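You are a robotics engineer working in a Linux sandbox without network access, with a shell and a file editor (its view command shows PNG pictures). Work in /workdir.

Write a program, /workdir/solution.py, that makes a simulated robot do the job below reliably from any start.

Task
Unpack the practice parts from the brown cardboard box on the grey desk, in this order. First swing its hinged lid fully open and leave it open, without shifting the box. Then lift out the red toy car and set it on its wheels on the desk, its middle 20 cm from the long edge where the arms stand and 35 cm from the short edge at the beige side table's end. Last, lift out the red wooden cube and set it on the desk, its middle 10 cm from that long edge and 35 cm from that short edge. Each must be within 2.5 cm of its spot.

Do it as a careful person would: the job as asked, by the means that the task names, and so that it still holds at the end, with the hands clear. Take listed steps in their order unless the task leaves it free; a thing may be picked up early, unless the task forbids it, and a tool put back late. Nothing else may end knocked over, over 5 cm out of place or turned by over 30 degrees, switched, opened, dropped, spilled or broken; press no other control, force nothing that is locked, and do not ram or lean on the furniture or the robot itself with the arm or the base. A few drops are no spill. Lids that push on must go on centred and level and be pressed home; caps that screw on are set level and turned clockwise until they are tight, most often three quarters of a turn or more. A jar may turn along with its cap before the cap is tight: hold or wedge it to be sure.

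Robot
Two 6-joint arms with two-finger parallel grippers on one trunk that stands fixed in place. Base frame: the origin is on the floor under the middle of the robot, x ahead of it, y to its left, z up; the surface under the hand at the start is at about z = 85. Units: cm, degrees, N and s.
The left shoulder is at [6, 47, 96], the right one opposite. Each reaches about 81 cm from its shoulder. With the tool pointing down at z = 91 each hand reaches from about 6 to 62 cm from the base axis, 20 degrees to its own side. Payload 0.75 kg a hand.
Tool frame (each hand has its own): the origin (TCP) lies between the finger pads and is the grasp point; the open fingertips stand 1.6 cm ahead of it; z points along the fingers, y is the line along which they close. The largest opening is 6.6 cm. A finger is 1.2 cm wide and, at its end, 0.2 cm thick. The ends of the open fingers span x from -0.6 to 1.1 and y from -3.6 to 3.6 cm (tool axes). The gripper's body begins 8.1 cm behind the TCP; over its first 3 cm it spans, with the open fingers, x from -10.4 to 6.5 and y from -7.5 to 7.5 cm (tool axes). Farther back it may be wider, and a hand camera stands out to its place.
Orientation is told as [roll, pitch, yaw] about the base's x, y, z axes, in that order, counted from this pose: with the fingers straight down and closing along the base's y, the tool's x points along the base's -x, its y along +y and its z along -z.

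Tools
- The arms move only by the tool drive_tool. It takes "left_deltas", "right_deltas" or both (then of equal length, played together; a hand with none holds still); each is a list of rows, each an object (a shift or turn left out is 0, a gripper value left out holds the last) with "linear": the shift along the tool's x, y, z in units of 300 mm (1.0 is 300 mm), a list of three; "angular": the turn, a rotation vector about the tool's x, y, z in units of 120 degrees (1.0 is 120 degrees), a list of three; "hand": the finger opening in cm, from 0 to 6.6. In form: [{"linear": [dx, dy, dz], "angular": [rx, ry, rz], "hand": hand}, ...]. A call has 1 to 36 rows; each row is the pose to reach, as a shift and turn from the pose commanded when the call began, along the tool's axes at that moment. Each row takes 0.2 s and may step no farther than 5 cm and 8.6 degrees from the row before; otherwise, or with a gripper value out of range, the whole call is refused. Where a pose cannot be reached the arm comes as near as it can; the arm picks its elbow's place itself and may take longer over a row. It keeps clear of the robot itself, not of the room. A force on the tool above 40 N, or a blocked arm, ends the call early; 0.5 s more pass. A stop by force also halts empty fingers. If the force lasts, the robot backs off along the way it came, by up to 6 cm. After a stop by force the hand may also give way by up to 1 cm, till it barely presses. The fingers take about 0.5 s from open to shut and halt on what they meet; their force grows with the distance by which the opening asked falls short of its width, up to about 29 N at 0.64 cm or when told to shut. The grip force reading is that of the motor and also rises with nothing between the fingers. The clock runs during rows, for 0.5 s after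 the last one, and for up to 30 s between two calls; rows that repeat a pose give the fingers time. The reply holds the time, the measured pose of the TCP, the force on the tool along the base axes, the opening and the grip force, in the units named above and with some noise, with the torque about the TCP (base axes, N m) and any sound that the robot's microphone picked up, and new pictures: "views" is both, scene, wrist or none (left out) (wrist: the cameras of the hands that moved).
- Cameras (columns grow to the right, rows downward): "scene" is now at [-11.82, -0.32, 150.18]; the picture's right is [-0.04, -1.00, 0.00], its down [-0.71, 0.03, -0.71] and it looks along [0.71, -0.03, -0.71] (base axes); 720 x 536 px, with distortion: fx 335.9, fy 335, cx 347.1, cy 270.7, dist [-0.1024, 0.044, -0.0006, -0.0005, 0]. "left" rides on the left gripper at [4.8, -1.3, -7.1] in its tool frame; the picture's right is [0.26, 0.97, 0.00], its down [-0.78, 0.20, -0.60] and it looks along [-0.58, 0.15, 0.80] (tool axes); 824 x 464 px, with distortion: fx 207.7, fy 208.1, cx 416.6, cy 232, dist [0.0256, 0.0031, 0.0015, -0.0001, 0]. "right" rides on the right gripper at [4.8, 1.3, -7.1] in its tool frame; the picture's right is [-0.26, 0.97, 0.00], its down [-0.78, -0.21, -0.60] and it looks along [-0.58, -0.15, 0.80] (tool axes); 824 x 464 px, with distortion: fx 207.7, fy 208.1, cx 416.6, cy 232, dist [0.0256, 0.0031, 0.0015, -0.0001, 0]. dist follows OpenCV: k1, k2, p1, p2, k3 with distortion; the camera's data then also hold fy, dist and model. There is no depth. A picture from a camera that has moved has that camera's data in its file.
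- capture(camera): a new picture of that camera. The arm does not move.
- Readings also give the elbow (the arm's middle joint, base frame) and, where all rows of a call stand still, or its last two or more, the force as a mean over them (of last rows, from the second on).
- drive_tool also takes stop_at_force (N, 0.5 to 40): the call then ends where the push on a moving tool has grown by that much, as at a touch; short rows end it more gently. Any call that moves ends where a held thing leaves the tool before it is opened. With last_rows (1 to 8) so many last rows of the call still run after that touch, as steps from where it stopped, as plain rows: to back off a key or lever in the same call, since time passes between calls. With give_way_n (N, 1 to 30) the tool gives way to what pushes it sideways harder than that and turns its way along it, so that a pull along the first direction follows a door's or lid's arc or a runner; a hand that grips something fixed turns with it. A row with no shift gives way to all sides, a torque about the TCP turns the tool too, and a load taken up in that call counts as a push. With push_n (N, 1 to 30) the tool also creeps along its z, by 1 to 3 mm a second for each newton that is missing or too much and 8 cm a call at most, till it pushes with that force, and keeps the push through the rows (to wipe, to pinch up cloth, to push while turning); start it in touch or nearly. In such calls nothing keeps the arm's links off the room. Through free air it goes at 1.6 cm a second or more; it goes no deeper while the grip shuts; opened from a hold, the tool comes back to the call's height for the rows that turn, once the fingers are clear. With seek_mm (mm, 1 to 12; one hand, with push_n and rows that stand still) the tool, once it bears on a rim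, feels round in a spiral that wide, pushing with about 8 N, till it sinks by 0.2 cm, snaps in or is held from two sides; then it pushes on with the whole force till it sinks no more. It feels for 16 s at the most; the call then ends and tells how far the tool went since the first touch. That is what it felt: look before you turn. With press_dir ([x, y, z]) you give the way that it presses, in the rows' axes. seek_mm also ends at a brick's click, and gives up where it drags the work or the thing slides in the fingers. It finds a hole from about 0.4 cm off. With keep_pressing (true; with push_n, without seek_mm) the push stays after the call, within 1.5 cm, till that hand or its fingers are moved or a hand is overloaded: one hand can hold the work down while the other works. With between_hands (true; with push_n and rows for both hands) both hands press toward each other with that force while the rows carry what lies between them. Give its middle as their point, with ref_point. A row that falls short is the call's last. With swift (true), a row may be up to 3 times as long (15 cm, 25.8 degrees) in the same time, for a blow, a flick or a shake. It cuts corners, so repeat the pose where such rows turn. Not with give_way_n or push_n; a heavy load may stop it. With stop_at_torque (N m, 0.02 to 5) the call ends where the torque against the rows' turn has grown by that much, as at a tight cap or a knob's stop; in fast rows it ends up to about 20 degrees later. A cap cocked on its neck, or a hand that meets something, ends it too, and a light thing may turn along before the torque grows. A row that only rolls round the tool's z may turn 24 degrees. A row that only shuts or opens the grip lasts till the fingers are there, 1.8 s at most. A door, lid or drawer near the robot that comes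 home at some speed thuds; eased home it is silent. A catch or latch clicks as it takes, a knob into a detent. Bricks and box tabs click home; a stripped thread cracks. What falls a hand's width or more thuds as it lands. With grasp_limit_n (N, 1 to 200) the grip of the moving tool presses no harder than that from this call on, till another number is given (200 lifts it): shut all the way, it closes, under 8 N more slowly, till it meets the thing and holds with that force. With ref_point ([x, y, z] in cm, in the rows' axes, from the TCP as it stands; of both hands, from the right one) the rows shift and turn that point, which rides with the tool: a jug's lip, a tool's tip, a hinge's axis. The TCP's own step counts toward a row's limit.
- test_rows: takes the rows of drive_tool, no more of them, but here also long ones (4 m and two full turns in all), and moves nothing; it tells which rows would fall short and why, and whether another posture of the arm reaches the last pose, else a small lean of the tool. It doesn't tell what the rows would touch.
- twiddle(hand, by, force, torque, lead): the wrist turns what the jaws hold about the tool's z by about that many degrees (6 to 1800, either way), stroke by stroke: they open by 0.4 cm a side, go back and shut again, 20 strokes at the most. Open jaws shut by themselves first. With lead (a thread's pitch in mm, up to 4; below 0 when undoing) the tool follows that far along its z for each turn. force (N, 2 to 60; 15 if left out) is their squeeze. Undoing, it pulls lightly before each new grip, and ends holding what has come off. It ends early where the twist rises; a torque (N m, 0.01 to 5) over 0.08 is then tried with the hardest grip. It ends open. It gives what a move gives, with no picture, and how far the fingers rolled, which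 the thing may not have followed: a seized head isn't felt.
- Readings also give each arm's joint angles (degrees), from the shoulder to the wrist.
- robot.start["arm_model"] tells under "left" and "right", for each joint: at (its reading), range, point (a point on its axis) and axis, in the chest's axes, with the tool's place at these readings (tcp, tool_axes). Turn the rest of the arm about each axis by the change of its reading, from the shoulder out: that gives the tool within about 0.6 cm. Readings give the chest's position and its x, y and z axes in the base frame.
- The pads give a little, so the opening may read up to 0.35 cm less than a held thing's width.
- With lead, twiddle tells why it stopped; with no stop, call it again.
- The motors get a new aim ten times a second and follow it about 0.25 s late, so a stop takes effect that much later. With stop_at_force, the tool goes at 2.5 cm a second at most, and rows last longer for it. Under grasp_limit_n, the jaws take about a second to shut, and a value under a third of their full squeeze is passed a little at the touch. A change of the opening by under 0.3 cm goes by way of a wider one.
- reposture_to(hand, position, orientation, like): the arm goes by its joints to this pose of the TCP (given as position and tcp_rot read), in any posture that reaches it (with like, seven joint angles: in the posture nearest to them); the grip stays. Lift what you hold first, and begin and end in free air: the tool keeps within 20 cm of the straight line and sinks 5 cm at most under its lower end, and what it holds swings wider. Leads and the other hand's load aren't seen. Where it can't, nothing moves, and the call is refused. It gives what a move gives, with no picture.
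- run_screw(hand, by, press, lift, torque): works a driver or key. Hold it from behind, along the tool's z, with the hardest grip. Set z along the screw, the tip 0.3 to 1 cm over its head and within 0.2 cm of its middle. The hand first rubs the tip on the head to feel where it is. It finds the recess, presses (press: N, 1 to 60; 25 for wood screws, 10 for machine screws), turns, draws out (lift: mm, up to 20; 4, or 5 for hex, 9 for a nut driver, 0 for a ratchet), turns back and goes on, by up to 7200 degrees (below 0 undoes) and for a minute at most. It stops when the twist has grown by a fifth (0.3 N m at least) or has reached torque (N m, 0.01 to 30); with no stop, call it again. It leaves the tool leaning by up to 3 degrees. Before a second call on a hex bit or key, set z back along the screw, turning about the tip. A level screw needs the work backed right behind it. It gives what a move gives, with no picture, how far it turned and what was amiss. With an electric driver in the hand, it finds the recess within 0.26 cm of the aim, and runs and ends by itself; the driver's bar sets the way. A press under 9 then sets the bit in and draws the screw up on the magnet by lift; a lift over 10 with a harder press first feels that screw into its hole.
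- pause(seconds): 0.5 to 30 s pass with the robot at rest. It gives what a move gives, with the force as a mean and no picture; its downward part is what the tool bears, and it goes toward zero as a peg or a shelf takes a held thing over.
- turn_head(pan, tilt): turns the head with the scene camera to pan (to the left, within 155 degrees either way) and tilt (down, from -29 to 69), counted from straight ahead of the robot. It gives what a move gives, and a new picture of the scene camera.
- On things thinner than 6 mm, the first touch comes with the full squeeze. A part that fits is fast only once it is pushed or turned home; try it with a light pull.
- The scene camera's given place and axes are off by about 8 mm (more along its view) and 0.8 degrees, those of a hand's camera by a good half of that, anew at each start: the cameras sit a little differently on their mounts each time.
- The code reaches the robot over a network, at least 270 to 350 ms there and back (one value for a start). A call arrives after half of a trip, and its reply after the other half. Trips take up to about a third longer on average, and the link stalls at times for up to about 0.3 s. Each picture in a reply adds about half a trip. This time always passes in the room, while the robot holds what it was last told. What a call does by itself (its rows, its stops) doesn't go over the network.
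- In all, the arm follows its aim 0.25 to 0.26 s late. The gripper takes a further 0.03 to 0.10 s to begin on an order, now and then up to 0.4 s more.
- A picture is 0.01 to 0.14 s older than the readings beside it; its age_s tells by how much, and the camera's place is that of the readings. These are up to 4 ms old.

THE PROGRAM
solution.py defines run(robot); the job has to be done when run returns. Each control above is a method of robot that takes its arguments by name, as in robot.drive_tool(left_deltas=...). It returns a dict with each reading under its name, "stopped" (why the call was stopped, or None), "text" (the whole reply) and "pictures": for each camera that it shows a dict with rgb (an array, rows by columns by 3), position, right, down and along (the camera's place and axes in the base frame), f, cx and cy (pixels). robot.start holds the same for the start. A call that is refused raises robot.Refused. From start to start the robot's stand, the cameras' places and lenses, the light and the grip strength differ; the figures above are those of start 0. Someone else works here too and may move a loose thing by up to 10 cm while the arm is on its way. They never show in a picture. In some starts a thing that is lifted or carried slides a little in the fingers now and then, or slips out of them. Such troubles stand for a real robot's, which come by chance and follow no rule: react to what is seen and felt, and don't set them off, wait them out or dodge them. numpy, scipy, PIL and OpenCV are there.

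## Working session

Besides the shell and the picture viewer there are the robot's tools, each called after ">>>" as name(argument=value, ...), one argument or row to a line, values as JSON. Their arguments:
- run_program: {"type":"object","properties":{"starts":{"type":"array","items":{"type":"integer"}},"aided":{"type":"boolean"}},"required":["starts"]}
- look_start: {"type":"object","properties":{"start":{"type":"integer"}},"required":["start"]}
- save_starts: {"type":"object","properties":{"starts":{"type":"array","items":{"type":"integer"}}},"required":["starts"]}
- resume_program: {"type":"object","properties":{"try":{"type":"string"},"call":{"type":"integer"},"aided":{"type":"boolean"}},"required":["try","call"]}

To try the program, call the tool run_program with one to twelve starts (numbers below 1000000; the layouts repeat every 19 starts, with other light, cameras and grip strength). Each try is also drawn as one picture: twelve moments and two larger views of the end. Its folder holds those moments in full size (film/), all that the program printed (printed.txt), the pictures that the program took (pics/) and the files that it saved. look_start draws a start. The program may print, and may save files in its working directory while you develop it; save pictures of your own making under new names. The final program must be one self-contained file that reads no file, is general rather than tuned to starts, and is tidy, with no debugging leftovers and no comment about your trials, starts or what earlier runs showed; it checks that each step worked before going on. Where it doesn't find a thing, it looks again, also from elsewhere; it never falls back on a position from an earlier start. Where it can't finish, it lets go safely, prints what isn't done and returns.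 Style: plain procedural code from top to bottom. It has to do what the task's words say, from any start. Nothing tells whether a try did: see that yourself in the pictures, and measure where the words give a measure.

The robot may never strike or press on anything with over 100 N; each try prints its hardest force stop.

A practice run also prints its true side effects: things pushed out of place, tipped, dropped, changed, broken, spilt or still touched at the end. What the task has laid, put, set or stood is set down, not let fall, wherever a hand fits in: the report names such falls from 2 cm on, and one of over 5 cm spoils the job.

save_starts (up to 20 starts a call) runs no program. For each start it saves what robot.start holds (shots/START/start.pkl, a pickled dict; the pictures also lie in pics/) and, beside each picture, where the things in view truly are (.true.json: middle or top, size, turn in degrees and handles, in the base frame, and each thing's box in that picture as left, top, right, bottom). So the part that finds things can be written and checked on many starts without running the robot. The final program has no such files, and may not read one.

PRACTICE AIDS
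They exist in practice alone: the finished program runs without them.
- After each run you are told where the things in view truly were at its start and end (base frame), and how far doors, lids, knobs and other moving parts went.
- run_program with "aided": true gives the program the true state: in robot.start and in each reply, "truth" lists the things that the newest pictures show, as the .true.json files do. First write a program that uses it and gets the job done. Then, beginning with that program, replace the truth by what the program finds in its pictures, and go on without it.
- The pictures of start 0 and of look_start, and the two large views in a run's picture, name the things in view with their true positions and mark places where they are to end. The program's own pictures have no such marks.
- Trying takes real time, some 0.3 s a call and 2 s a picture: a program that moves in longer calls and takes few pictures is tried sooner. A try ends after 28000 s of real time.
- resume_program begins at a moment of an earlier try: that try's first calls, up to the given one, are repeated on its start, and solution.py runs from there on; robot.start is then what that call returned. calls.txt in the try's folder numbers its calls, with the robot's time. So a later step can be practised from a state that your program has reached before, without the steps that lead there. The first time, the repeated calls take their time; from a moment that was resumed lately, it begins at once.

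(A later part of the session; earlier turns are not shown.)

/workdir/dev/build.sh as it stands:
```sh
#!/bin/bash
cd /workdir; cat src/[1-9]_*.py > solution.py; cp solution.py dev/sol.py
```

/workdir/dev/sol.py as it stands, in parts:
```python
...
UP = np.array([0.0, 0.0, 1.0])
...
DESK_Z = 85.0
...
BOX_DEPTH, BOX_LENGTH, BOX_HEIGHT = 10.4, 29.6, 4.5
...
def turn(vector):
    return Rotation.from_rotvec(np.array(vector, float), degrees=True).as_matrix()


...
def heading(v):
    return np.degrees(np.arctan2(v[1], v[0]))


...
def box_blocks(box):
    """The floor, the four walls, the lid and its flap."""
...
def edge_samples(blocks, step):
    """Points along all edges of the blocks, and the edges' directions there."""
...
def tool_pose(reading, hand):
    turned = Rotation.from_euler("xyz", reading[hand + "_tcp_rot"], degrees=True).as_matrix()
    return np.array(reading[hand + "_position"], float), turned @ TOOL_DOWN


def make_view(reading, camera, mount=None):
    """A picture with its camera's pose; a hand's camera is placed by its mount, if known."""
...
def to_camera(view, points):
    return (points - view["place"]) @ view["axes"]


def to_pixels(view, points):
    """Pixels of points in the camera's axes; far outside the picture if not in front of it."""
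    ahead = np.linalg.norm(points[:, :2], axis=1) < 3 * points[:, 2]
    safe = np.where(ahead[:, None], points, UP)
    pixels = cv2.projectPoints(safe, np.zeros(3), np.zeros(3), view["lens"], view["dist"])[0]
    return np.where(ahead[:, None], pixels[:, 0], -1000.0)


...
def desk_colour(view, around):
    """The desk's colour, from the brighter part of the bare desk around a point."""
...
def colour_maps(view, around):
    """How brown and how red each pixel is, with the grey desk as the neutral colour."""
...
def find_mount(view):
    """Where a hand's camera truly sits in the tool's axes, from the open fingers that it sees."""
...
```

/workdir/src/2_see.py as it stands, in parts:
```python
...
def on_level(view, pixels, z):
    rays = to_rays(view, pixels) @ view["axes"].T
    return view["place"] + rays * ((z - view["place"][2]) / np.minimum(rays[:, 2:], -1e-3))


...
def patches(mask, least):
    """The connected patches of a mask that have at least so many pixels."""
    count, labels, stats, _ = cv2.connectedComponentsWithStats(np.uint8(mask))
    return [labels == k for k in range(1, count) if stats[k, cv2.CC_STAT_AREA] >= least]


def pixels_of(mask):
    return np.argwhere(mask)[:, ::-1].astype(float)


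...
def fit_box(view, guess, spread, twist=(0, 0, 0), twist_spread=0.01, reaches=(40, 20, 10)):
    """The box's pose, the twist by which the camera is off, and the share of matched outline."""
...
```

View /workdir/start0/pics/000_scene.png

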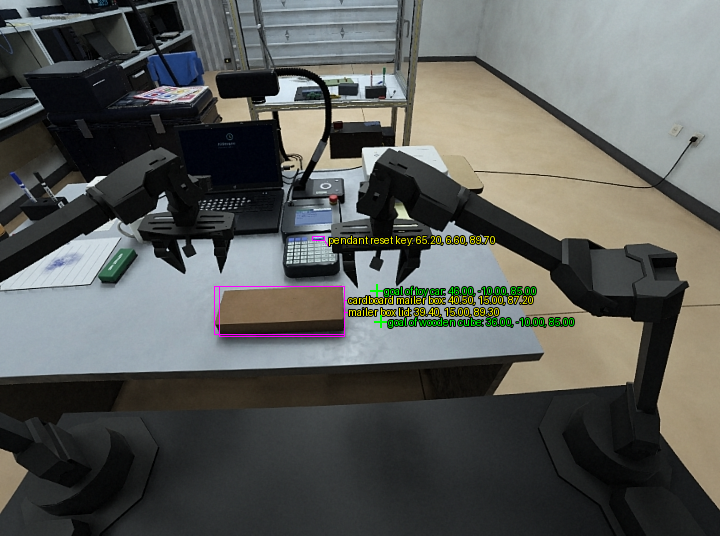

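```bash
cd /workdir && cat dev/t_mount.py; cat shots/0/pics/*scene*.true.json | head -c 2500; echo; ls shots/0 shots/0/pics runs/010_start0 runs/009_start2 runs/006_start0 | head -80; cat runs/009_start2/out.txt | head -60
```

```text
import pickle,glob,time
from sol import *
np.set_printoptions(precision=2,suppress=True,linewidth=200)
for f in sorted(glob.glob('../runs/00[89]*/log.pkl')):
    L=pickle.load(open(f,'rb')); st=f.split('start')[1].split('/')[0]
    s=pickle.load(open(f'../shots/{st}/start.pkl','rb'))
    for h in HANDS:
        o=[]
        for r in [s]+[l['r'] for l in L if l['cam']==h and l['tag'] in('finger6.6','top','high')][1:]:
            t=time.time(); m,sh=find_mount(make_view(r,h)); o.append(f'{m[0]} {sh:.2f}')
        print(st,h,*o,round(time.time()-t,2))
print([round(find_mount(make_view(pickle.load(open(f'../shots/{st}/start.pkl','rb')),h))[1],2) for st in range(19) for h in HANDS])
{"time_s": 0.0, "things": [{"name": "mailer box lid", "centre": [39.4, 15.0, 89.3], "handles": [[35.5, 15.0, 89.7]], "moves": "turns", "axis": [0.0, 1.0, 0.0], "pivot": [45.7, 15.0, 89.7], "now": -0.0, "shut_open": [0.0, 150.0], "box": [214, 286, 344, 334]}, {"name": "grey desk front strip", "top": [38.5, 25.0, 85.0], "size": [120.0, 24.0], "yaw": -90.0}, {"name": "cardboard mailer box", "centre": [40.5, 15.0, 87.2], "size": [29.6, 10.4, 4.5], "yaw": -90.0, "tilt": 0, "foot_top_z": [85.0, 89.5], "box": [219, 286, 344, 336]}, {"name": "pendant reset key", "centre": [65.2, 6.6, 89.7], "handles": [[65.2, 6.6, 89.9]], "moves": "slides", "axis": [0.0, 0.0, -1.0], "now": -0.0, "shut_open": [0.0, 0.2], "box": [312, 236, 324, 240]}]}
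runs/006_start0:
calls.txt
film
film.png
pics
printed.txt
solution.py

runs/009_start2:
calls.pkl
calls.txt
film
film.png
log.pkl
out.txt
pics
printed.txt
solution.py

runs/010_start0:
calls.txt
film
film.png
log.pkl
pics
printed.txt
solution.py

shots/0:
pics
start.pkl

shots/0/pics:
000_left.json
000_left.png
000_left.true.json
000_right.json
000_right.png
000_right.true.json
000_scene.json
000_scene.png
000_scene.true.json
86.5 [-2.49 -0.13 86.75] [-0.6, 1.8, 3.0]
86.2 [-2.43 -0.21 86.58] [-0.2, -2.1, 5.8]
85.9 [-2.52 -0.01 85.85] [0.1, -3.0, 6.6]
85.6 [-2.52 -0.   85.53] [-0.2, 2.4, 4.1]
85.3 [-2.54  0.07 85.21] [-1.7, 3.0, 3.6]
85.0 [-2.4  -0.09 85.16] [-0.9, -2.7, 6.5]
84.7 [-2.45  0.06 84.75] [-1.3, -2.2, 8.1]
84.4 [-2.46  0.04 84.72] [-3.6, -0.5, 11.9]
84.1 [-2.44  0.04 84.62] [-10.0, 8.9, 23.4]
up [-2.6   0.04 84.78]
-2.0 [-2.41  0.11 84.85] [-0.1, -4.0, -5.5] ox lid [34.4, 15.0, 89.3] -0.0 er box [35.5, 15.0, 87.2] -90.0
-1.5 [-1.51  0.15 85.14] [-2.8, 4.9, -3.7] ox lid [34.4, 15.0, 89.3] -0.0 er box [35.5, 15.0, 87.2] -90.0
-1.0 [-1.08 -0.05 85.13] [-3.5, 7.0, -1.4] ox lid [34.6, 15.0, 89.3] -0.0 er box [35.6, 15.0, 87.2] -90.0
-0.75 [-0.72 -0.14 85.35] [-5.2, 10.2, 1.4] ox lid [34.9, 14.9, 89.3] -0.0 er box [35.9, 14.9, 87.2] -90.0
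```

```bash
cd /workdir/dev && python -c "
import pickle
for f in ['../runs/009_start2/log.pkl','../runs/010_start0/log.pkl']:
    L=pickle.load(open(f,'rb'))
    for e in L:
        r=e['r']; print(e['tag'],e['cam'],list(r['pictures'].keys()),r.get('left_position'),r.get('left_tcp_rot'),r.get('right_position'),r.get('head pan, tilt'),[(t['name'],t.get('centre'),t.get('yaw'),t.get('now')) for t in r.get('truth',[]) if 'box' in t['name'] and 'lid' not in t['name']])
print(r['truth'])
"; nproc
```

```text
finger6.6 right ['right'] [34.04, 24.45, 109.72] [0.3, 0.6, 0.0] [35.52, -17.04, 97.23] [9.2, 52.7] [('cardboard mailer box', [35.5, 15.0, 87.2], -90.0, None)]
finger5 right ['right'] [34.04, 24.45, 109.72] [0.3, 0.6, 0.0] [35.49, -17.06, 97.24] [9.2, 52.7] [('cardboard mailer box', [35.5, 15.0, 87.2], -90.0, None)]
finger3.5 right ['right'] [34.05, 24.46, 109.71] [0.3, 0.6, 0.0] [35.44, -17.11, 97.28] [9.2, 52.7] [('cardboard mailer box', [35.5, 15.0, 87.2], -90.0, None)]
finger2 right ['right'] [34.05, 24.46, 109.71] [0.3, 0.6, 0.1] [35.48, -17.06, 97.25] [9.2, 52.7] [('cardboard mailer box', [35.5, 15.0, 87.2], -90.0, None)]
finger6.6 right ['right'] [34.05, 24.49, 109.72] [0.3, 0.6, 0.1] [35.5, -17.06, 97.24] [9.2, 52.7] [('cardboard mailer box', [35.5, 15.0, 87.2], -90.0, None)]
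finger6.6 left ['left'] [35.69, 42.73, 97.55] [-0.9, 23.8, -0.6] [35.5, -17.08, 97.24] [9.2, 52.7] [('cardboard mailer box', [35.5, 15.0, 87.2], -90.0, None)]
finger5 left ['left'] [35.67, 42.83, 97.48] [-0.5, 24.0, -0.5] [35.52, -17.07, 97.25] [9.2, 52.7] [('cardboard mailer box', [35.5, 15.0, 87.2], -90.0, None)]
finger3.5 left ['left'] [35.65, 42.83, 97.45] [-0.5, 24.1, -0.5] [35.53, -17.07, 97.26] [9.2, 52.7] [('cardboard mailer box', [35.5, 15.0, 87.2], -90.0, None)]
finger2 left ['left'] [35.65, 42.84, 97.4] [-0.5, 24.2, -0.5] [35.53, -17.07, 97.26] [9.2, 52.7] [('cardboard mailer box', [35.5, 15.0, 87.2], -90.0, None)]
finger6.6 left ['left'] [35.63, 42.84, 97.37] [-0.5, 24.3, -0.5] [35.54, -17.06, 97.26] [9.2, 52.7] [('cardboard mailer box', [35.5, 15.0, 87.2], -90.0, None)]
top left ['left'] [32.43, 18.11, 104.56] [0.6, 0.4, 0.2] [35.54, -17.06, 97.25] [9.2, 52.7] [('cardboard mailer box', [35.5, 15.0, 87.2], -90.0, None)]
high left ['left'] [26.19, 14.85, 100.97] [53.1, 0.9, -89.5] [35.55, -17.06, 97.24] [9.2, 52.7] [('cardboard mailer box', [35.5, 15.0, 87.2], -90.0, None)]
mid left ['left'] [27.91, 14.9, 95.75] [53.4, -1.1, -90.5] [35.55, -17.06, 97.23] [9.2, 52.7] [('cardboard mailer box', [35.5, 15.0, 87.2], -90.0, None)]
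low left ['left'] [28.52, 15.14, 90.34] [52.9, 0.7, -90.0] [35.55, -17.06, 97.21] [9.2, 52.7] [('cardboard mailer box', [35.5, 15.0, 87.2], -90.0, None)]
touch left ['left'] [28.53, 15.03, 88.21] [53.4, 0.1, -90.4] [35.54, -17.07, 97.19] [9.2, 52.7] [('cardboard mailer box', [35.5, 15.0, 87.2], -90.0, None)]
up left ['left'] [28.39, 15.03, 88.38] [52.8, 0.1, -90.1] [35.53, -17.08, 97.16] [9.2, 52.7] [('cardboard mailer box', [35.5, 15.0, 87.2], -90.0, None)]
x-2.0 left ['left'] [28.61, 15.09, 88.45] [52.8, 0.3, -90.4] [35.53, -17.08, 97.15] [9.2, 52.7] [('cardboard mailer box', [35.5, 15.0, 87.2], -90.0, None)]
x-1.5 left ['left'] [29.49, 15.15, 88.74] [53.1, 0.0, -89.8] [35.53, -17.08, 97.15] [9.2, 52.7] [('cardboard mailer box', [35.5, 15.0, 87.2], -90.0, None)]
x-1.0 left ['left'] [29.94, 14.99, 88.73] [52.8, -0.6, -90.1] [35.53, -17.08, 97.14] [9.2, 52.7] [('cardboard mailer box', [35.6, 15.0, 87.2], -90.0, None)]
x-0.75 left ['left'] [30.29, 14.9, 88.95] [53.0, -0.7, -90.0] [35.53, -17.08, 97.14] [9.2, 52.7] [('cardboard mailer box', [35.9, 14.9, 87.2], -90.0, None)]
x right ['scene', 'right'] [29.75, 12.39, 108.19] [0.6, 0.2, -89.6] [29.68, -14.22, 111.25] [-2.1, 44.9] []
y right ['scene', 'right'] [29.76, 12.0, 108.0] [0.2, -0.2, -0.4] [29.75, -14.17, 111.32] [-2.1, 44.9] []
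car left ['scene', 'left'] [40.92, 8.92, 96.89] [-0.2, 0.2, -89.9] [30.03, -27.93, 107.99] [-2.1, 44.9] []
car left ['scene', 'left'] [41.1, 8.96, 90.56] [-1.5, -29.1, -89.4] [30.06, -27.92, 108.01] [-2.1, 44.9] []
car left ['scene', 'left'] [40.01, 9.19, 93.96] [-1.0, -1.1, 0.1] [30.11, -27.91, 108.03] [-2.1, 44.9] []
cube left ['scene', 'left'] [41.1, 21.74, 94.07] [-1.0, -29.7, -89.3] [30.13, -27.9, 108.02] [-2.1, 44.9] []
2Traceback (most recent call last):
  File "<string>", line 7, in <module>
    print(r['truth'])
          ~^^^^^^^^^
KeyError: 'truth'
```

```bash
cd /workdir/dev && cat > t_col.py <<'E'
import pickle
from sol import *
ims=[]
for st in range(19):
    s=pickle.load(open(f'../shots/{st}/start.pkl','rb'))
    v=make_view(s,'scene'); m=colour_maps(v,np.array([38,10,85.]))
    c=to_pixels(v,to_camera(v,np.array([[38,0,85.]])))[0].astype(int)
    im=np.array(s['pictures']['scene']['rgb']).copy()
    mk=im.copy(); mk[m['brown']]=(255,255,0); mk[m['red']]=(255,0,255)
    sl=(slice(c[1]-80,c[1]+70),slice(c[0]-190,c[0]+210))
    if st%2==0: ims.append(np.hstack([im[sl],mk[sl]]))
    print(st,desk_colour(v,np.array([38,10,85.])).round(),end=';')
out=np.hstack([np.vstack(ims[:5]),np.vstack(ims[5:10])])
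cv2.imwrite('/tmp/a.png',out[...,::-1])
E
python t_col.py
```

```text
0 [165. 177. 186.];1 [193. 194. 206.];2 [199. 206. 220.];3 [182. 182. 197.];4 [208. 207. 219.];5 [196. 200. 210.];6 [211. 230. 247.];7 [240. 255. 255.];8 [154. 168. 183.];9 [219. 233. 248.];10 [235. 253. 255.];11 [176. 192. 215.];12 [194. 197. 204.];13 [201. 196. 203.];14 [215. 229. 244.];15 [236. 238. 254.];16 [178. 198. 231.];17 [211. 240. 255.];18 [205. 218. 235.];
```

View /tmp/a.png

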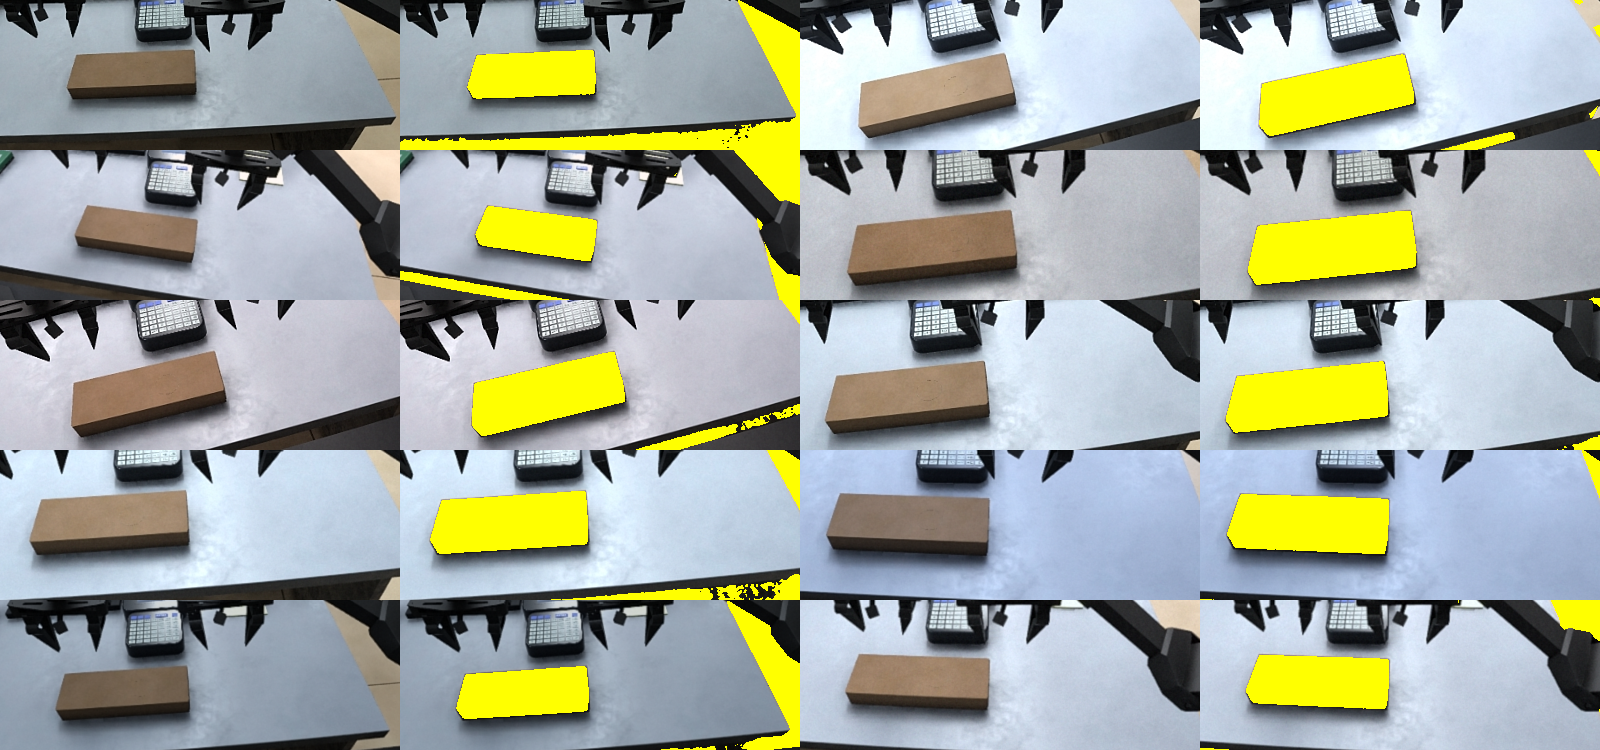

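```bash
cd /workdir/dev && cat >> ../src/2_see.py <<'E'
def spot_box(view):
    """The shut box, from a brown patch of its size in the head's picture; None if not seen."""
    best, best_share = None, 0.5
    brown = colour_maps(view, np.array([40.0, 0.0]))["brown"]
    for patch in patches(cv2.erode(np.uint8(brown), np.ones((3, 3))), 500):
        ground = on_level(view, pixels_of(patch), DESK_Z + 0.6 * BOX_HEIGHT)[:, :2]
        corners = cv2.boxPoints(cv2.minAreaRect(np.float32(ground)))
        short, long = sorted((corners[1] - corners[0], corners[2] - corners[1]), key=np.linalg.norm)
        if not (8 < np.linalg.norm(short) < 20 and 22 < np.linalg.norm(long) < 38):
            continue
        guess = np.r_[corners.mean(0), DESK_Z, heading(short * np.sign(short[0])), 0]
        box, _, share = fit_box(view, guess, [3, 3, 1.5, 5, 0.01], reaches=(10, 6))
        if share > best_share:
            best, best_share = box, share
    return best


E
./build.sh; cat > t_box.py <<'E'
import pickle,json,time
from sol import *
np.set_printoptions(precision=2,suppress=True,linewidth=200)
def draw(v,box,tw=(0,0,0),im=None):
    im=np.uint8(np.clip(v['rgb'],0,255)).copy() if im is None else im
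    off=turn(tw); place=v['pivot']+off@(v['place']-v['pivot']); ax=off@v['axes']
    p,_=edge_samples(box_blocks(box),0.3)
    for q in to_pixels(v,(p-place)@ax):
        if q[0]>-500: cv2.circle(im,tuple(int(a) for a in q.round()),0,(0,255,0),-1)
    return im
if __name__=='__main__':
  for st in range(19):
    s=pickle.load(open(f'../shots/{st}/start.pkl','rb'))
    T=[t for t in json.load(open(f'../shots/{st}/pics/000_scene.true.json'))['things'] if t['name']=='cardboard mailer box'][0]
    v=make_view(s,'scene'); t=time.time(); b=spot_box(v)
    b2,_,sh=fit_box(v,b,[3,3,1.5,5,0.01],reaches=(6,))
    print(st,b-np.r_[T['centre'][:2],85,0,0],round(sh,2),round(time.time()-t,1),s['head pan, tilt'])
E
python t_box.py
```

```text
0 [-0.15 -1.24 -2.05  0.54  0.  ] 1.0 0.9 [-2.1, 44.9]
1 [ 0.72 -0.11 -0.6  -0.01  0.  ] 1.0 0.7 [-15.3, 59.1]
2 [-0.35 -1.39 -2.19 -1.14  0.  ] 1.0 0.6 [9.2, 52.7]
3 [ 0.96 -1.58 -1.64 -1.28  0.  ] 1.0 0.7 [-6.6, 41.7]
4 [ 0.97 -1.42 -1.18  0.81  0.  ] 1.0 0.5 [-16.3, 47.7]
5 [-0.58 -0.12 -1.    0.05  0.  ] 1.0 1.0 [-7.9, 46.9]
6 [ 0.17  0.37 -1.09  0.03  0.  ] 0.93 0.6 [-5.0, 42.4]
7 [ 0.49 -0.82 -0.35  0.27  0.  ] 1.0 1.0 [5.3, 60.8]
8 [-0.07  0.63 -1.71 -0.21  0.  ] 0.94 0.6 [-5.0, 48.9]
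9 [ 0.65  0.72 -0.59 -0.97  0.  ] 0.97 0.6 [8.3, 49.2]
10 [ 0.71  0.63 -0.57 -0.39  0.  ] 1.0 0.6 [-16.3, 50.0]
11 [ 1.19  1.13 -1.15 -0.26  0.  ] 0.91 0.6 [-10.9, 46.4]
12 [-0.92  0.56 -0.46 -1.82  0.  ] 0.92 0.5 [-9.8, 42.4]
13 [ 1.32 -0.59 -1.66 -1.05  0.  ] 0.99 0.9 [-1.6, 58.4]
14 [ 0.1   0.85 -1.15 -0.17  0.  ] 1.0 1.3 [-8.2, 42.8]
15 [ 1.78  1.19 -0.89 -0.14  0.  ] 1.0 1.3 [1.6, 51.8]
16 [ 2.16  0.48 -0.45 -0.29  0.  ] 0.97 0.9 [3.0, 52.1]
17 [ 2.05  0.53 -0.46 -0.48  0.  ] 1.0 0.8 [1.0, 60.9]
18 [ 0.99  0.31 -1.28 -0.11  0.  ] 0.97 0.9 [2.7, 43.3]
```

```bash
cd /workdir/dev && cat > t_box2.py <<'E'
import pickle,glob,time
from sol import *
from t_box import draw
ims=[]
for f in sorted(glob.glob('../runs/00[89]*/log.pkl')):
    L=pickle.load(open(f,'rb')); st=f.split('start')[1].split('/')[0]
    s=pickle.load(open(f'../shots/{st}/start.pkl','rb'))
    m,_=find_mount(make_view(s,'left')); b0=spot_box(make_view(s,'scene')); b0[2]=85
    for e in L:
        if e['cam']!='left' or e['tag'].startswith('fing'): continue
        r=e['r']; v=make_view(r,'left',m); t=time.time()
        T=[t for t in r['truth'] if t['name']=='cardboard mailer box']
        b,tw,sh=fit_box(v,b0,[3,3,2,5,0.01],twist_spread=3)
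        b0=b
        tcp,tool=tool_pose(r,'left'); tip=tcp+turn(tw)@tool@[0,-3.3,1.6]
        loc=turn(UP*b[3]).T@(tip-b[:3])+[5.2,0,0]
        print(st,f"{e['tag']:7}",b,tw,round(sh,2),'tip',loc,T[0]['centre'][0] if T else None,round(time.time()-t,1))
        if st=='3' and e['tag'] in('top','high','low','x-1.0'): ims.append(draw(v,b,tw))
cv2.imwrite('/tmp/a.png',np.vstack([np.hstack(ims[:2]),np.hstack(ims[2:4])])[...,::-1])
E
python t_box2.py
```

```text
1 top     [35.65 11.03 84.63  2.53  0.  ] [ 4.93 -1.9  -0.95] 0.99 tip [ 1.99 -0.83 18.07] 35.5 0.3
1 high    [35.47 10.14 83.37  4.29  0.  ] [ 1.51 -1.93 -0.49] 1.0 tip [-4.73  0.54 13.68] 35.5 0.3
1 mid     [35.56 10.89 83.78  4.64  0.  ] [ 2.3  -2.52 -0.23] 0.99 tip [-3.   -0.32  8.38] 35.5 0.3
1 low     [35.51 11.88 84.17  4.44  0.  ] [ 2.98 -3.06 -0.05] 1.0 tip [-2.4  -1.09  2.72] 35.5 0.4
1 touch   [35.55 12.05 84.18  4.67  0.  ] [ 2.77 -2.76 -0.1 ] 0.96 tip [-2.52 -1.28  0.13] 35.5 0.4
1 up      [35.57 11.83 84.2   4.89  0.  ] [ 2.69 -2.66 -0.05] 0.89 tip [-2.43 -0.99  0.29] 35.5 0.4
1 x-2.0   [35.54 11.93 84.21  4.84  0.  ] [ 2.68 -2.71  0.  ] 0.91 tip [-2.17 -0.99  0.28] 35.5 0.4
1 x-1.5   [35.53 11.87 84.19  4.89  0.  ] [ 2.68 -2.78 -0.01] 0.94 tip [-1.54 -0.86  0.35] 35.5 0.3
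1 x-1.0   [35.43 12.14 84.25  4.54  0.  ] [ 2.89 -2.95  0.1 ] 0.97 tip [-0.86 -1.52  0.63] 35.5 0.3
1 x-0.75  [35.39 12.3  84.26  4.45  0.  ] [ 3.08 -3.05  0.01] 0.97 tip [-0.54 -1.91  0.82] 35.5 0.4
1 x-0.5   [35.44 12.21 84.23  4.36  0.  ] [ 3.06 -3.02  0.04] 0.95 tip [-0.34 -1.8   0.81] 35.5 0.3
1 x-0.25  [35.45 12.04 84.23  4.55  0.  ] [ 2.92 -3.05 -0.05] 0.98 tip [-0.14 -1.52  0.64] 35.5 0.3
1 x0.0    [35.55 11.99 84.21  4.67  0.  ] [ 2.85 -2.94 -0.04] 0.94 tip [-0.09 -1.46  0.42] 35.6 0.3
1 x0.25   [35.88 11.98 84.26  4.36  0.  ] [ 2.9  -2.97  0.12] 0.96 tip [-0.07 -1.34  0.3 ] 36.0 0.3
2 top     [35.4  15.69 84.64  0.57  0.  ] [ 4.93  1.98 -0.73] 0.91 tip [ 2.12 -0.68 18.01] 35.5 0.3
2 high    [34.69 13.28 84.37  0.86  0.  ] [ 1.56 -0.16  0.27] 1.0 tip [-3.96  1.85 13.  ] 35.5 0.4
2 mid     [34.6  13.4  84.48  0.92  0.  ] [ 1.58 -0.71 -0.03] 0.99 tip [-2.1   1.65  7.66] 35.5 0.3
2 low     [34.49 14.83 84.69 -0.07  0.  ] [ 2.36 -1.91  0.21] 0.98 tip [-1.36  0.49  2.03] 35.5 0.4
2 touch   [34.52 14.69 84.53  0.15  0.  ] [ 2.17 -1.72 -0.06] 0.84 tip [-1.37  0.5   0.06] 35.5 0.3
2 up      [34.5  14.79 84.62  0.03  0.  ] [ 2.24 -1.62  0.03] 0.82 tip [-1.53  0.39  0.14] 35.5 0.3
2 x-2.0   [34.46 14.75 84.6   0.21  0.  ] [ 2.16 -1.58 -0.06] 0.89 tip [-1.27  0.53  0.24] 35.5 0.3
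2 x-1.5   [34.43 14.7  84.62  0.18  0.  ] [ 2.08 -1.6   0.01] 0.95 tip [-0.33  0.6   0.5 ] 35.5 0.3
2 x-1.0   [34.53 14.88 84.63  0.04  0.  ] [ 2.14 -1.78  0.04] 0.95 tip [-0.    0.21  0.49] 35.6 0.3
2 x-0.75  [34.88 14.69 84.64 -0.02  0.  ] [ 2.19 -1.63  0.03] 0.93 tip [0.01 0.3  0.69] 35.9 0.3
3 top     [41.03 16.44 84.59 -1.87  0.  ] [1.53 1.5  0.03] 0.88 tip [ 1.4  -1.49 18.44] 40.5 0.3
3 high    [40.99 13.39 85.48 -1.18  0.  ] [-1.11  2.18  0.26] 1.0 tip [-5.33  0.95 11.94] 40.5 0.3
3 mid     [40.69 13.87 85.67 -2.1  -0.  ] [-0.66  1.76  0.27] 0.98 tip [-3.4   0.54  6.59] 40.5 0.3
3 low     [40.72 13.84 85.54 -3.59 -0.  ] [-0.58  1.65  0.54] 0.84 tip [-2.91  0.77  1.15] 40.5 0.4
3 touch   [40.53 13.52 85.55 -2.71 -0.  ] [-1.01  2.04 -0.27] 0.73 tip [-2.73  0.97  0.15] 40.5 0.3
3 up      [40.49 13.54 85.56 -2.42 -0.  ] [-1.1   1.99 -0.1 ] 0.74 tip [-2.68  1.36  0.29] 40.5 0.3
3 x-2.0   [40.47 13.64 85.59 -2.42 -0.  ] [-1.14  1.9  -0.01] 0.88 tip [-2.29  1.45  0.27] 40.5 0.3
3 x-1.5   [40.56 13.99 85.61 -3.27 -0.  ] [-0.98  1.71  0.27] 0.89 tip [-1.82  0.61  0.58] 40.5 0.5
3 x-1.0   [42.37 18.65 86.43 -0.62 -0.  ] [-1.53  1.03 -1.43] 0.38 tip [-2.82 -3.98  0.08] 40.5 0.7
3 x-0.75  [42.37 18.65 86.43 -0.62 -0.  ] [0. 0. 0.] 0.0 tip [-2.55 -3.88  0.06] 40.5 0.0
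3 x-0.5   [42.37 18.65 86.43 -0.62 -0.  ] [0. 0. 0.] 0.0 tip [-2.3  -3.75 -0.41] 40.5 0.0
3 x-0.25  [42.37 18.65 86.43 -0.62 -0.  ] [0. 0. 0.] 0.0 tip [-2.08 -3.7  -0.43] 40.5 0.0
3 x0.0    [42.37 18.65 86.43 -0.62 -0.  ] [0. 0. 0.] 0.0 tip [-1.84 -3.74 -0.45] 40.5 0.0
3 x0.25   [42.37 18.65 86.43 -0.62 -0.  ] [0. 0. 0.] 0.0 tip [-1.6  -3.73 -0.41] 40.7 0.0
3 x0.5    [42.37 18.65 86.43 -0.62 -0.  ] [0. 0. 0.] 0.0 tip [-1.37 -3.65 -0.43] 40.9 0.0
4 top     [35.69  9.98 84.33 -3.32  0.  ] [ 0.87 -3.21  1.44] 0.87 tip [ 1.92 -0.12 18.89] 35.5 0.3
4 high    [36.64 11.31 84.47 -1.47  0.  ] [-3.81 -2.68 -0.88] 0.94 tip [-5.64 -2.1  12.44] 35.5 0.4
4 mid     [36.55 11.6  84.64 -0.46  0.  ] [-3.83 -1.87 -0.41] 0.88 tip [-4.12 -2.13  7.87] 35.5 0.3
4 low     [36.54 11.45 84.7   0.13  0.  ] [-4.68 -1.07 -0.19] 0.99 tip [-3.5  -1.51  1.98] 35.5 0.6
4 touch   [36.55 11.39 84.77  0.65  0.  ] [-4.84 -1.01 -0.18] 0.89 tip [-3.49 -1.63  0.23] 35.5 0.4
4 up      [36.53 11.28 84.74  0.78  0.  ] [-4.83 -0.87 -0.03] 0.94 tip [-3.56 -1.07  0.37] 35.5 0.3
4 x-2.0   [36.54 11.41 84.76  0.6   0.  ] [-4.73 -0.89  0.05] 0.95 tip [-3.14 -1.49  0.44] 35.5 0.4
4 x-1.5   [36.46 11.55 84.78  0.71  0.  ] [-4.89 -1.07 -0.06] 0.99 tip [-2.42 -1.82  0.71] 35.5 0.5
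4 x-1.0   [36.45 11.47 84.81  0.81  0.  ] [-4.91 -1.25 -0.03] 0.95 tip [-1.76 -1.73  0.81] 35.5 0.4
4 x-0.75  [36.4  11.55 84.82  0.78 -0.  ] [-4.88 -1.31  0.  ] 0.96 tip [-1.71 -1.92  0.81] 35.5 0.4
4 x-0.5   [36.42 11.55 84.83  0.97 -0.  ] [-5.   -1.32 -0.07] 0.97 tip [-1.36 -1.92  0.93] 35.5 0.4
4 x-0.25  [36.43 11.64 84.84  0.79 -0.  ] [-4.93 -1.38  0.05] 0.97 tip [-1.07 -1.87  0.68] 35.5 0.3
4 x0.0    [36.39 11.64 84.82  0.75 -0.  ] [-4.83 -1.26  0.01] 0.94 tip [-0.94 -1.83  0.47] 35.5 0.3
4 x0.25   [36.41 11.79 84.83  0.69 -0.  ] [-4.82 -1.38  0.01] 0.98 tip [-0.51 -1.88  0.41] 35.5 0.3
4 x0.5    [36.4  11.85 84.86  0.55 -0.  ] [-4.74 -1.5   0.04] 0.97 tip [-0.35 -2.28  0.61] 35.5 0.4
4 x0.75   [36.42 11.68 84.8   0.6  -0.  ] [-4.75 -1.37 -0.  ] 0.96 tip [-0.14 -2.06  0.62] 35.5 0.3
4 x1.0    [36.69 11.74 84.82  0.85 -0.  ] [-4.79 -1.34 -0.09] 0.98 tip [-0.13 -2.12  0.59] 35.8 0.3
9 top     [41.31 16.75 84.52  0.8   0.  ] [ 0.39  2.64 -0.71] 0.87 tip [ 1.16 -1.72 18.64] 40.5 0.3
9 high    [41.04 14.23 86.1  -0.4  -0.  ] [2.17 2.51 0.87] 1.0 tip [-5.54  0.64 11.02] 40.5 0.4
9 mid     [40.81 14.19 85.99 -2.09 -0.  ] [2.37 2.13 0.62] 0.95 tip [-3.5   0.49  6.36] 40.5 0.4
9 low     [40.58 13.49 85.79 -1.87 -0.  ] [1.56 2.73 0.01] 0.93 tip [-2.89  1.41  1.  ] 40.5 0.3
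9 touch   [40.51 13.35 85.82 -1.92 -0.  ] [1.63 2.24 0.04] 0.86 tip [-2.71  1.35  0.05] 40.5 0.3
9 up      [40.53 13.35 85.79 -1.79 -0.  ] [ 1.53  2.54 -0.05] 0.93 tip [-2.75  1.68  0.35] 40.5 0.3
9 x-2.0   [40.49 13.54 85.81 -1.91 -0.  ] [1.57 2.55 0.02] 0.96 tip [-2.3   1.35  0.57] 40.5 0.3
9 x-1.5   [40.51 13.72 85.84 -1.93 -0.  ] [ 1.39  2.43 -0.01] 0.96 tip [-1.72  1.07  0.65] 40.5 0.3
9 x-1.0   [40.5  13.78 85.79 -1.92 -0.  ] [ 1.45  2.52 -0.01] 0.89 tip [-1.18  1.03  0.84] 40.5 0.3
9 x-0.75  [40.45 13.82 85.85 -2.01 -0.  ] [1.39 2.35 0.03] 0.97 tip [-0.87  0.71  0.76] 40.5 0.3
9 x-0.5   [40.62 13.61 85.84 -2.65 -0.  ] [1.34 2.29 0.25] 0.86 tip [-0.63  1.11  0.69] 40.5 0.4
9 x-0.25  [40.46 13.81 85.82 -2.08 -0.  ] [ 1.42  2.39 -0.22] 0.96 tip [-0.41  1.11  0.4 ] 40.5 0.3
9 x0.0    [40.45 14.03 85.83 -2.07 -0.  ] [ 1.41  2.39 -0.02] 0.93 tip [-0.17  1.03  0.22] 40.5 0.3
9 x0.25   [40.58 13.81 85.82 -1.97 -0.  ] [ 1.34  2.43 -0.02] 0.9 tip [-0.08  1.2   0.31] 40.6 0.3
9 x0.5    [40.84 13.83 85.79 -2.   -0.  ] [1.28 2.38 0.  ] 0.96 tip [-0.06  0.94  0.31] 40.9 0.3
```

View /tmp/a.png

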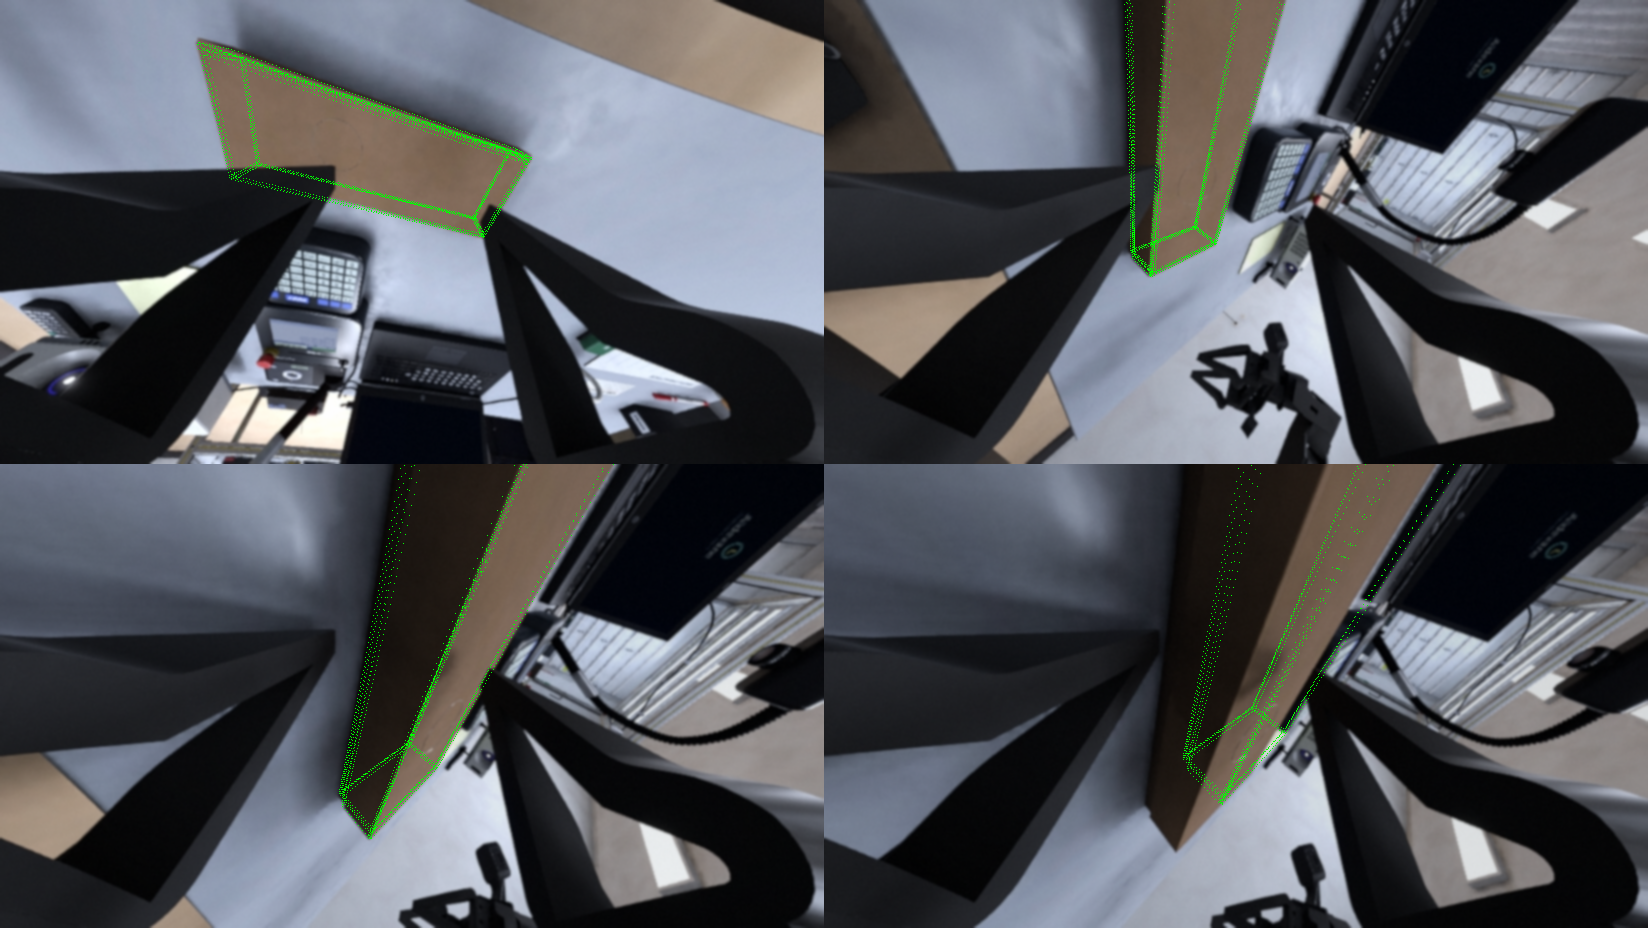

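```bash
cd /workdir/dev && cat > t_box3.py <<'E'
import pickle,glob,time
from sol import *
np.set_printoptions(precision=2,suppress=True,linewidth=200)
ims=[]
for f in sorted(glob.glob('../runs/00[89]*/log.pkl')):
    L=pickle.load(open(f,'rb')); st=f.split('start')[1].split('/')[0]
    s=pickle.load(open(f'../shots/{st}/start.pkl','rb'))
    m,_=find_mount(make_view(s,'left'))
    e=[e for e in L if e['tag']=='x-1.0'][0]; v=make_view(e['r'],'left',m)
    g=desk_colour(v,np.array([38,12.])); M=colour_maps(v,np.array([38,12.]))
    print(st,g.round()); 
    if st in '39': print(np.c_[v['rgb'][90,300:450:10].round(),M['warm'][90,300:450:10]].T)
    a=np.clip((v['rgb']/255)**.5*255,0,255)[:,250:650]; w=np.clip(128+M['warm']*200,0,255)[:,250:650]
    ims.append(np.vstack([a,np.dstack([w]*3)]))
cv2.imwrite('/tmp/a.png',np.uint8(np.hstack(ims))[...,::-1])
E
python t_box3.py
```

```text
1 [163. 128. 103.]
2 [146. 126. 105.]
3 [141. 150. 171.]
[[54.   48.   45.   41.   35.   15.   13.   24.   23.   24.   25.   25.   27.   27.   29.  ]
 [57.   51.   47.   43.   38.   16.   10.   19.   18.   19.   19.   19.   21.   21.   22.  ]
 [67.   59.   55.   51.   45.   18.    8.   14.   14.   15.   15.   15.   17.   16.   17.  ]
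 [-0.01 -0.02 -0.02 -0.02 -0.05 -0.02  0.38  0.5   0.49  0.48  0.49  0.48  0.49  0.52  0.52]]
4 [181. 171. 166.]
9 [189. 203. 229.]
[[126.    89.    61.    50.    49.    45.    32.    17.    25.    35.    36.    37.    37.    37.    39.  ]
 [132.    96.    66.    54.    52.    49.    34.    15.    20.    28.    30.    30.    30.    31.    32.  ]
 [149.   109.    76.    62.    61.    57.    41.    13.    17.    24.    25.    25.    25.    25.    26.  ]
 [  0.02  -0.01  -0.03  -0.02  -0.03  -0.05  -0.04   0.31   0.42   0.43   0.45   0.46   0.46   0.46   0.48]]
```

View /tmp/a.png

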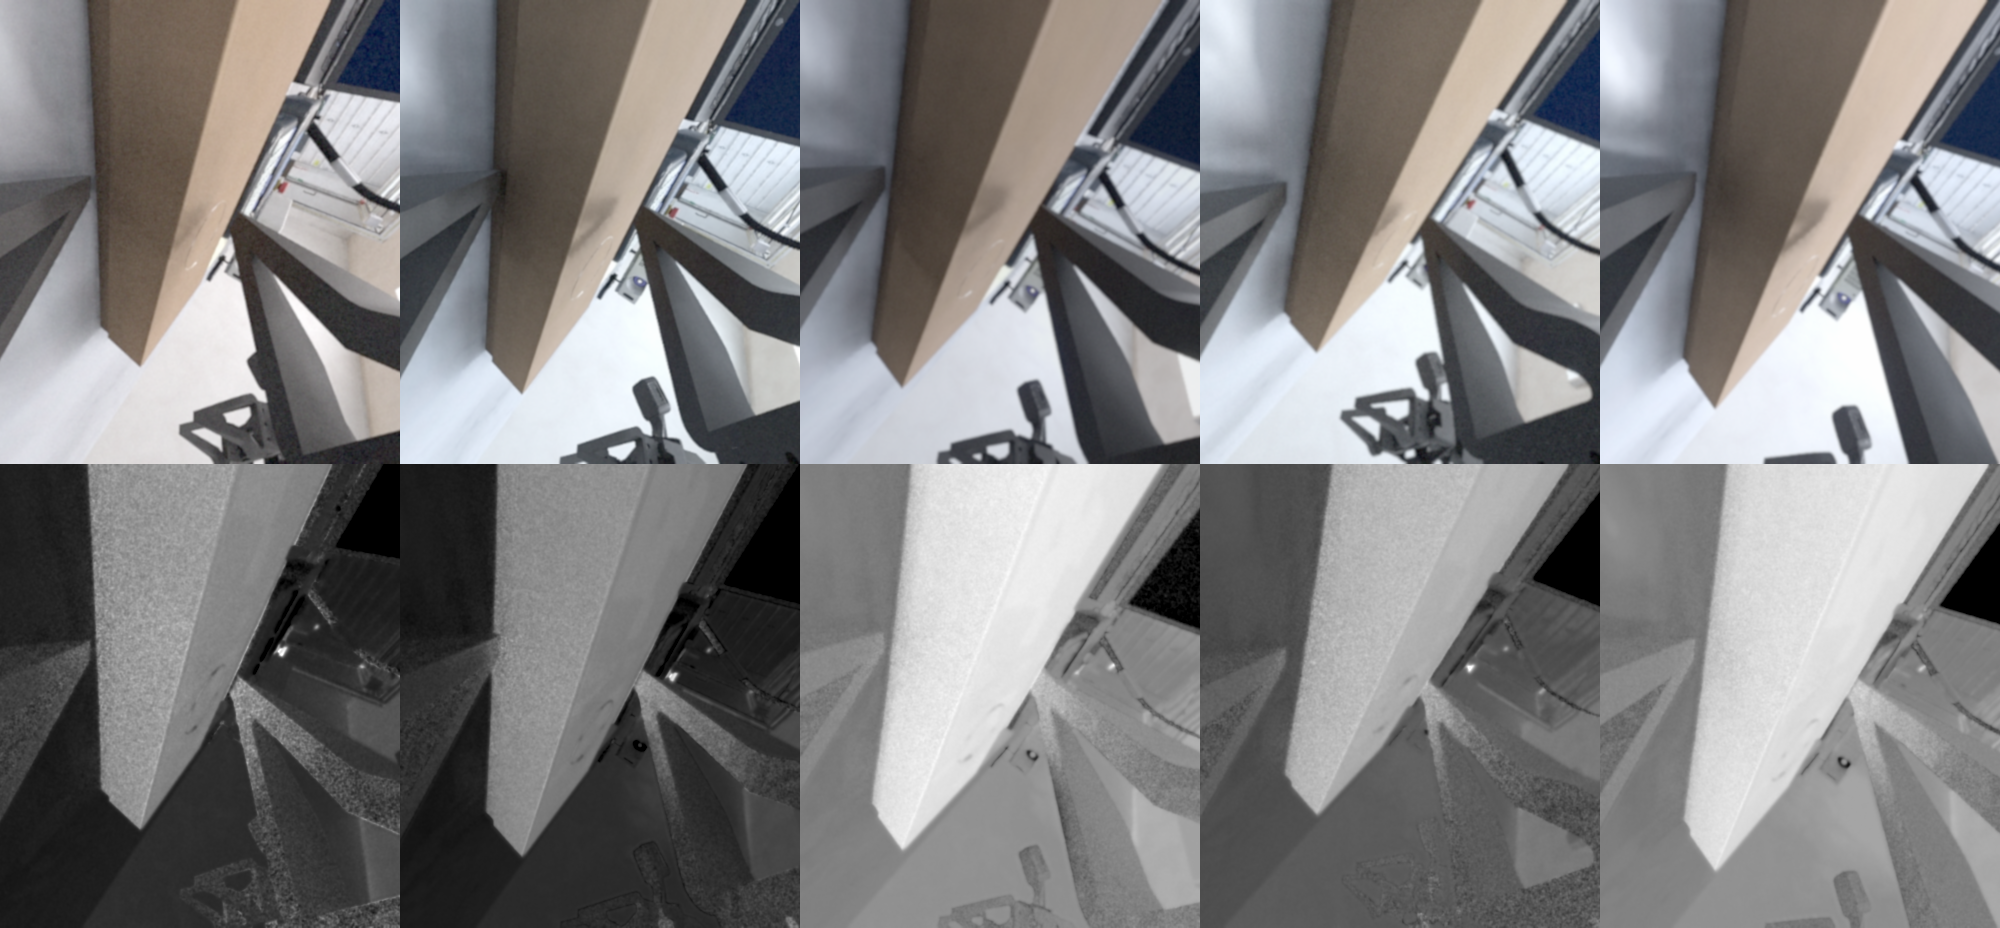

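```bash
cd /workdir/dev && python - <<'E'
import pickle,numpy as np,cv2
ims=[]
for st in (1,2,4,7,15,17):
    s=pickle.load(open(f'../shots/{st}/start.pkl','rb')); ims.append(cv2.resize(np.array(s['pictures']['scene']['rgb']),None,fx=.75,fy=.75,interpolation=cv2.INTER_AREA))
cv2.imwrite('/tmp/a.png',np.vstack([np.hstack(ims[:3]),np.hstack(ims[3:])])[...,::-1])
E
```

```text
(no output)
```

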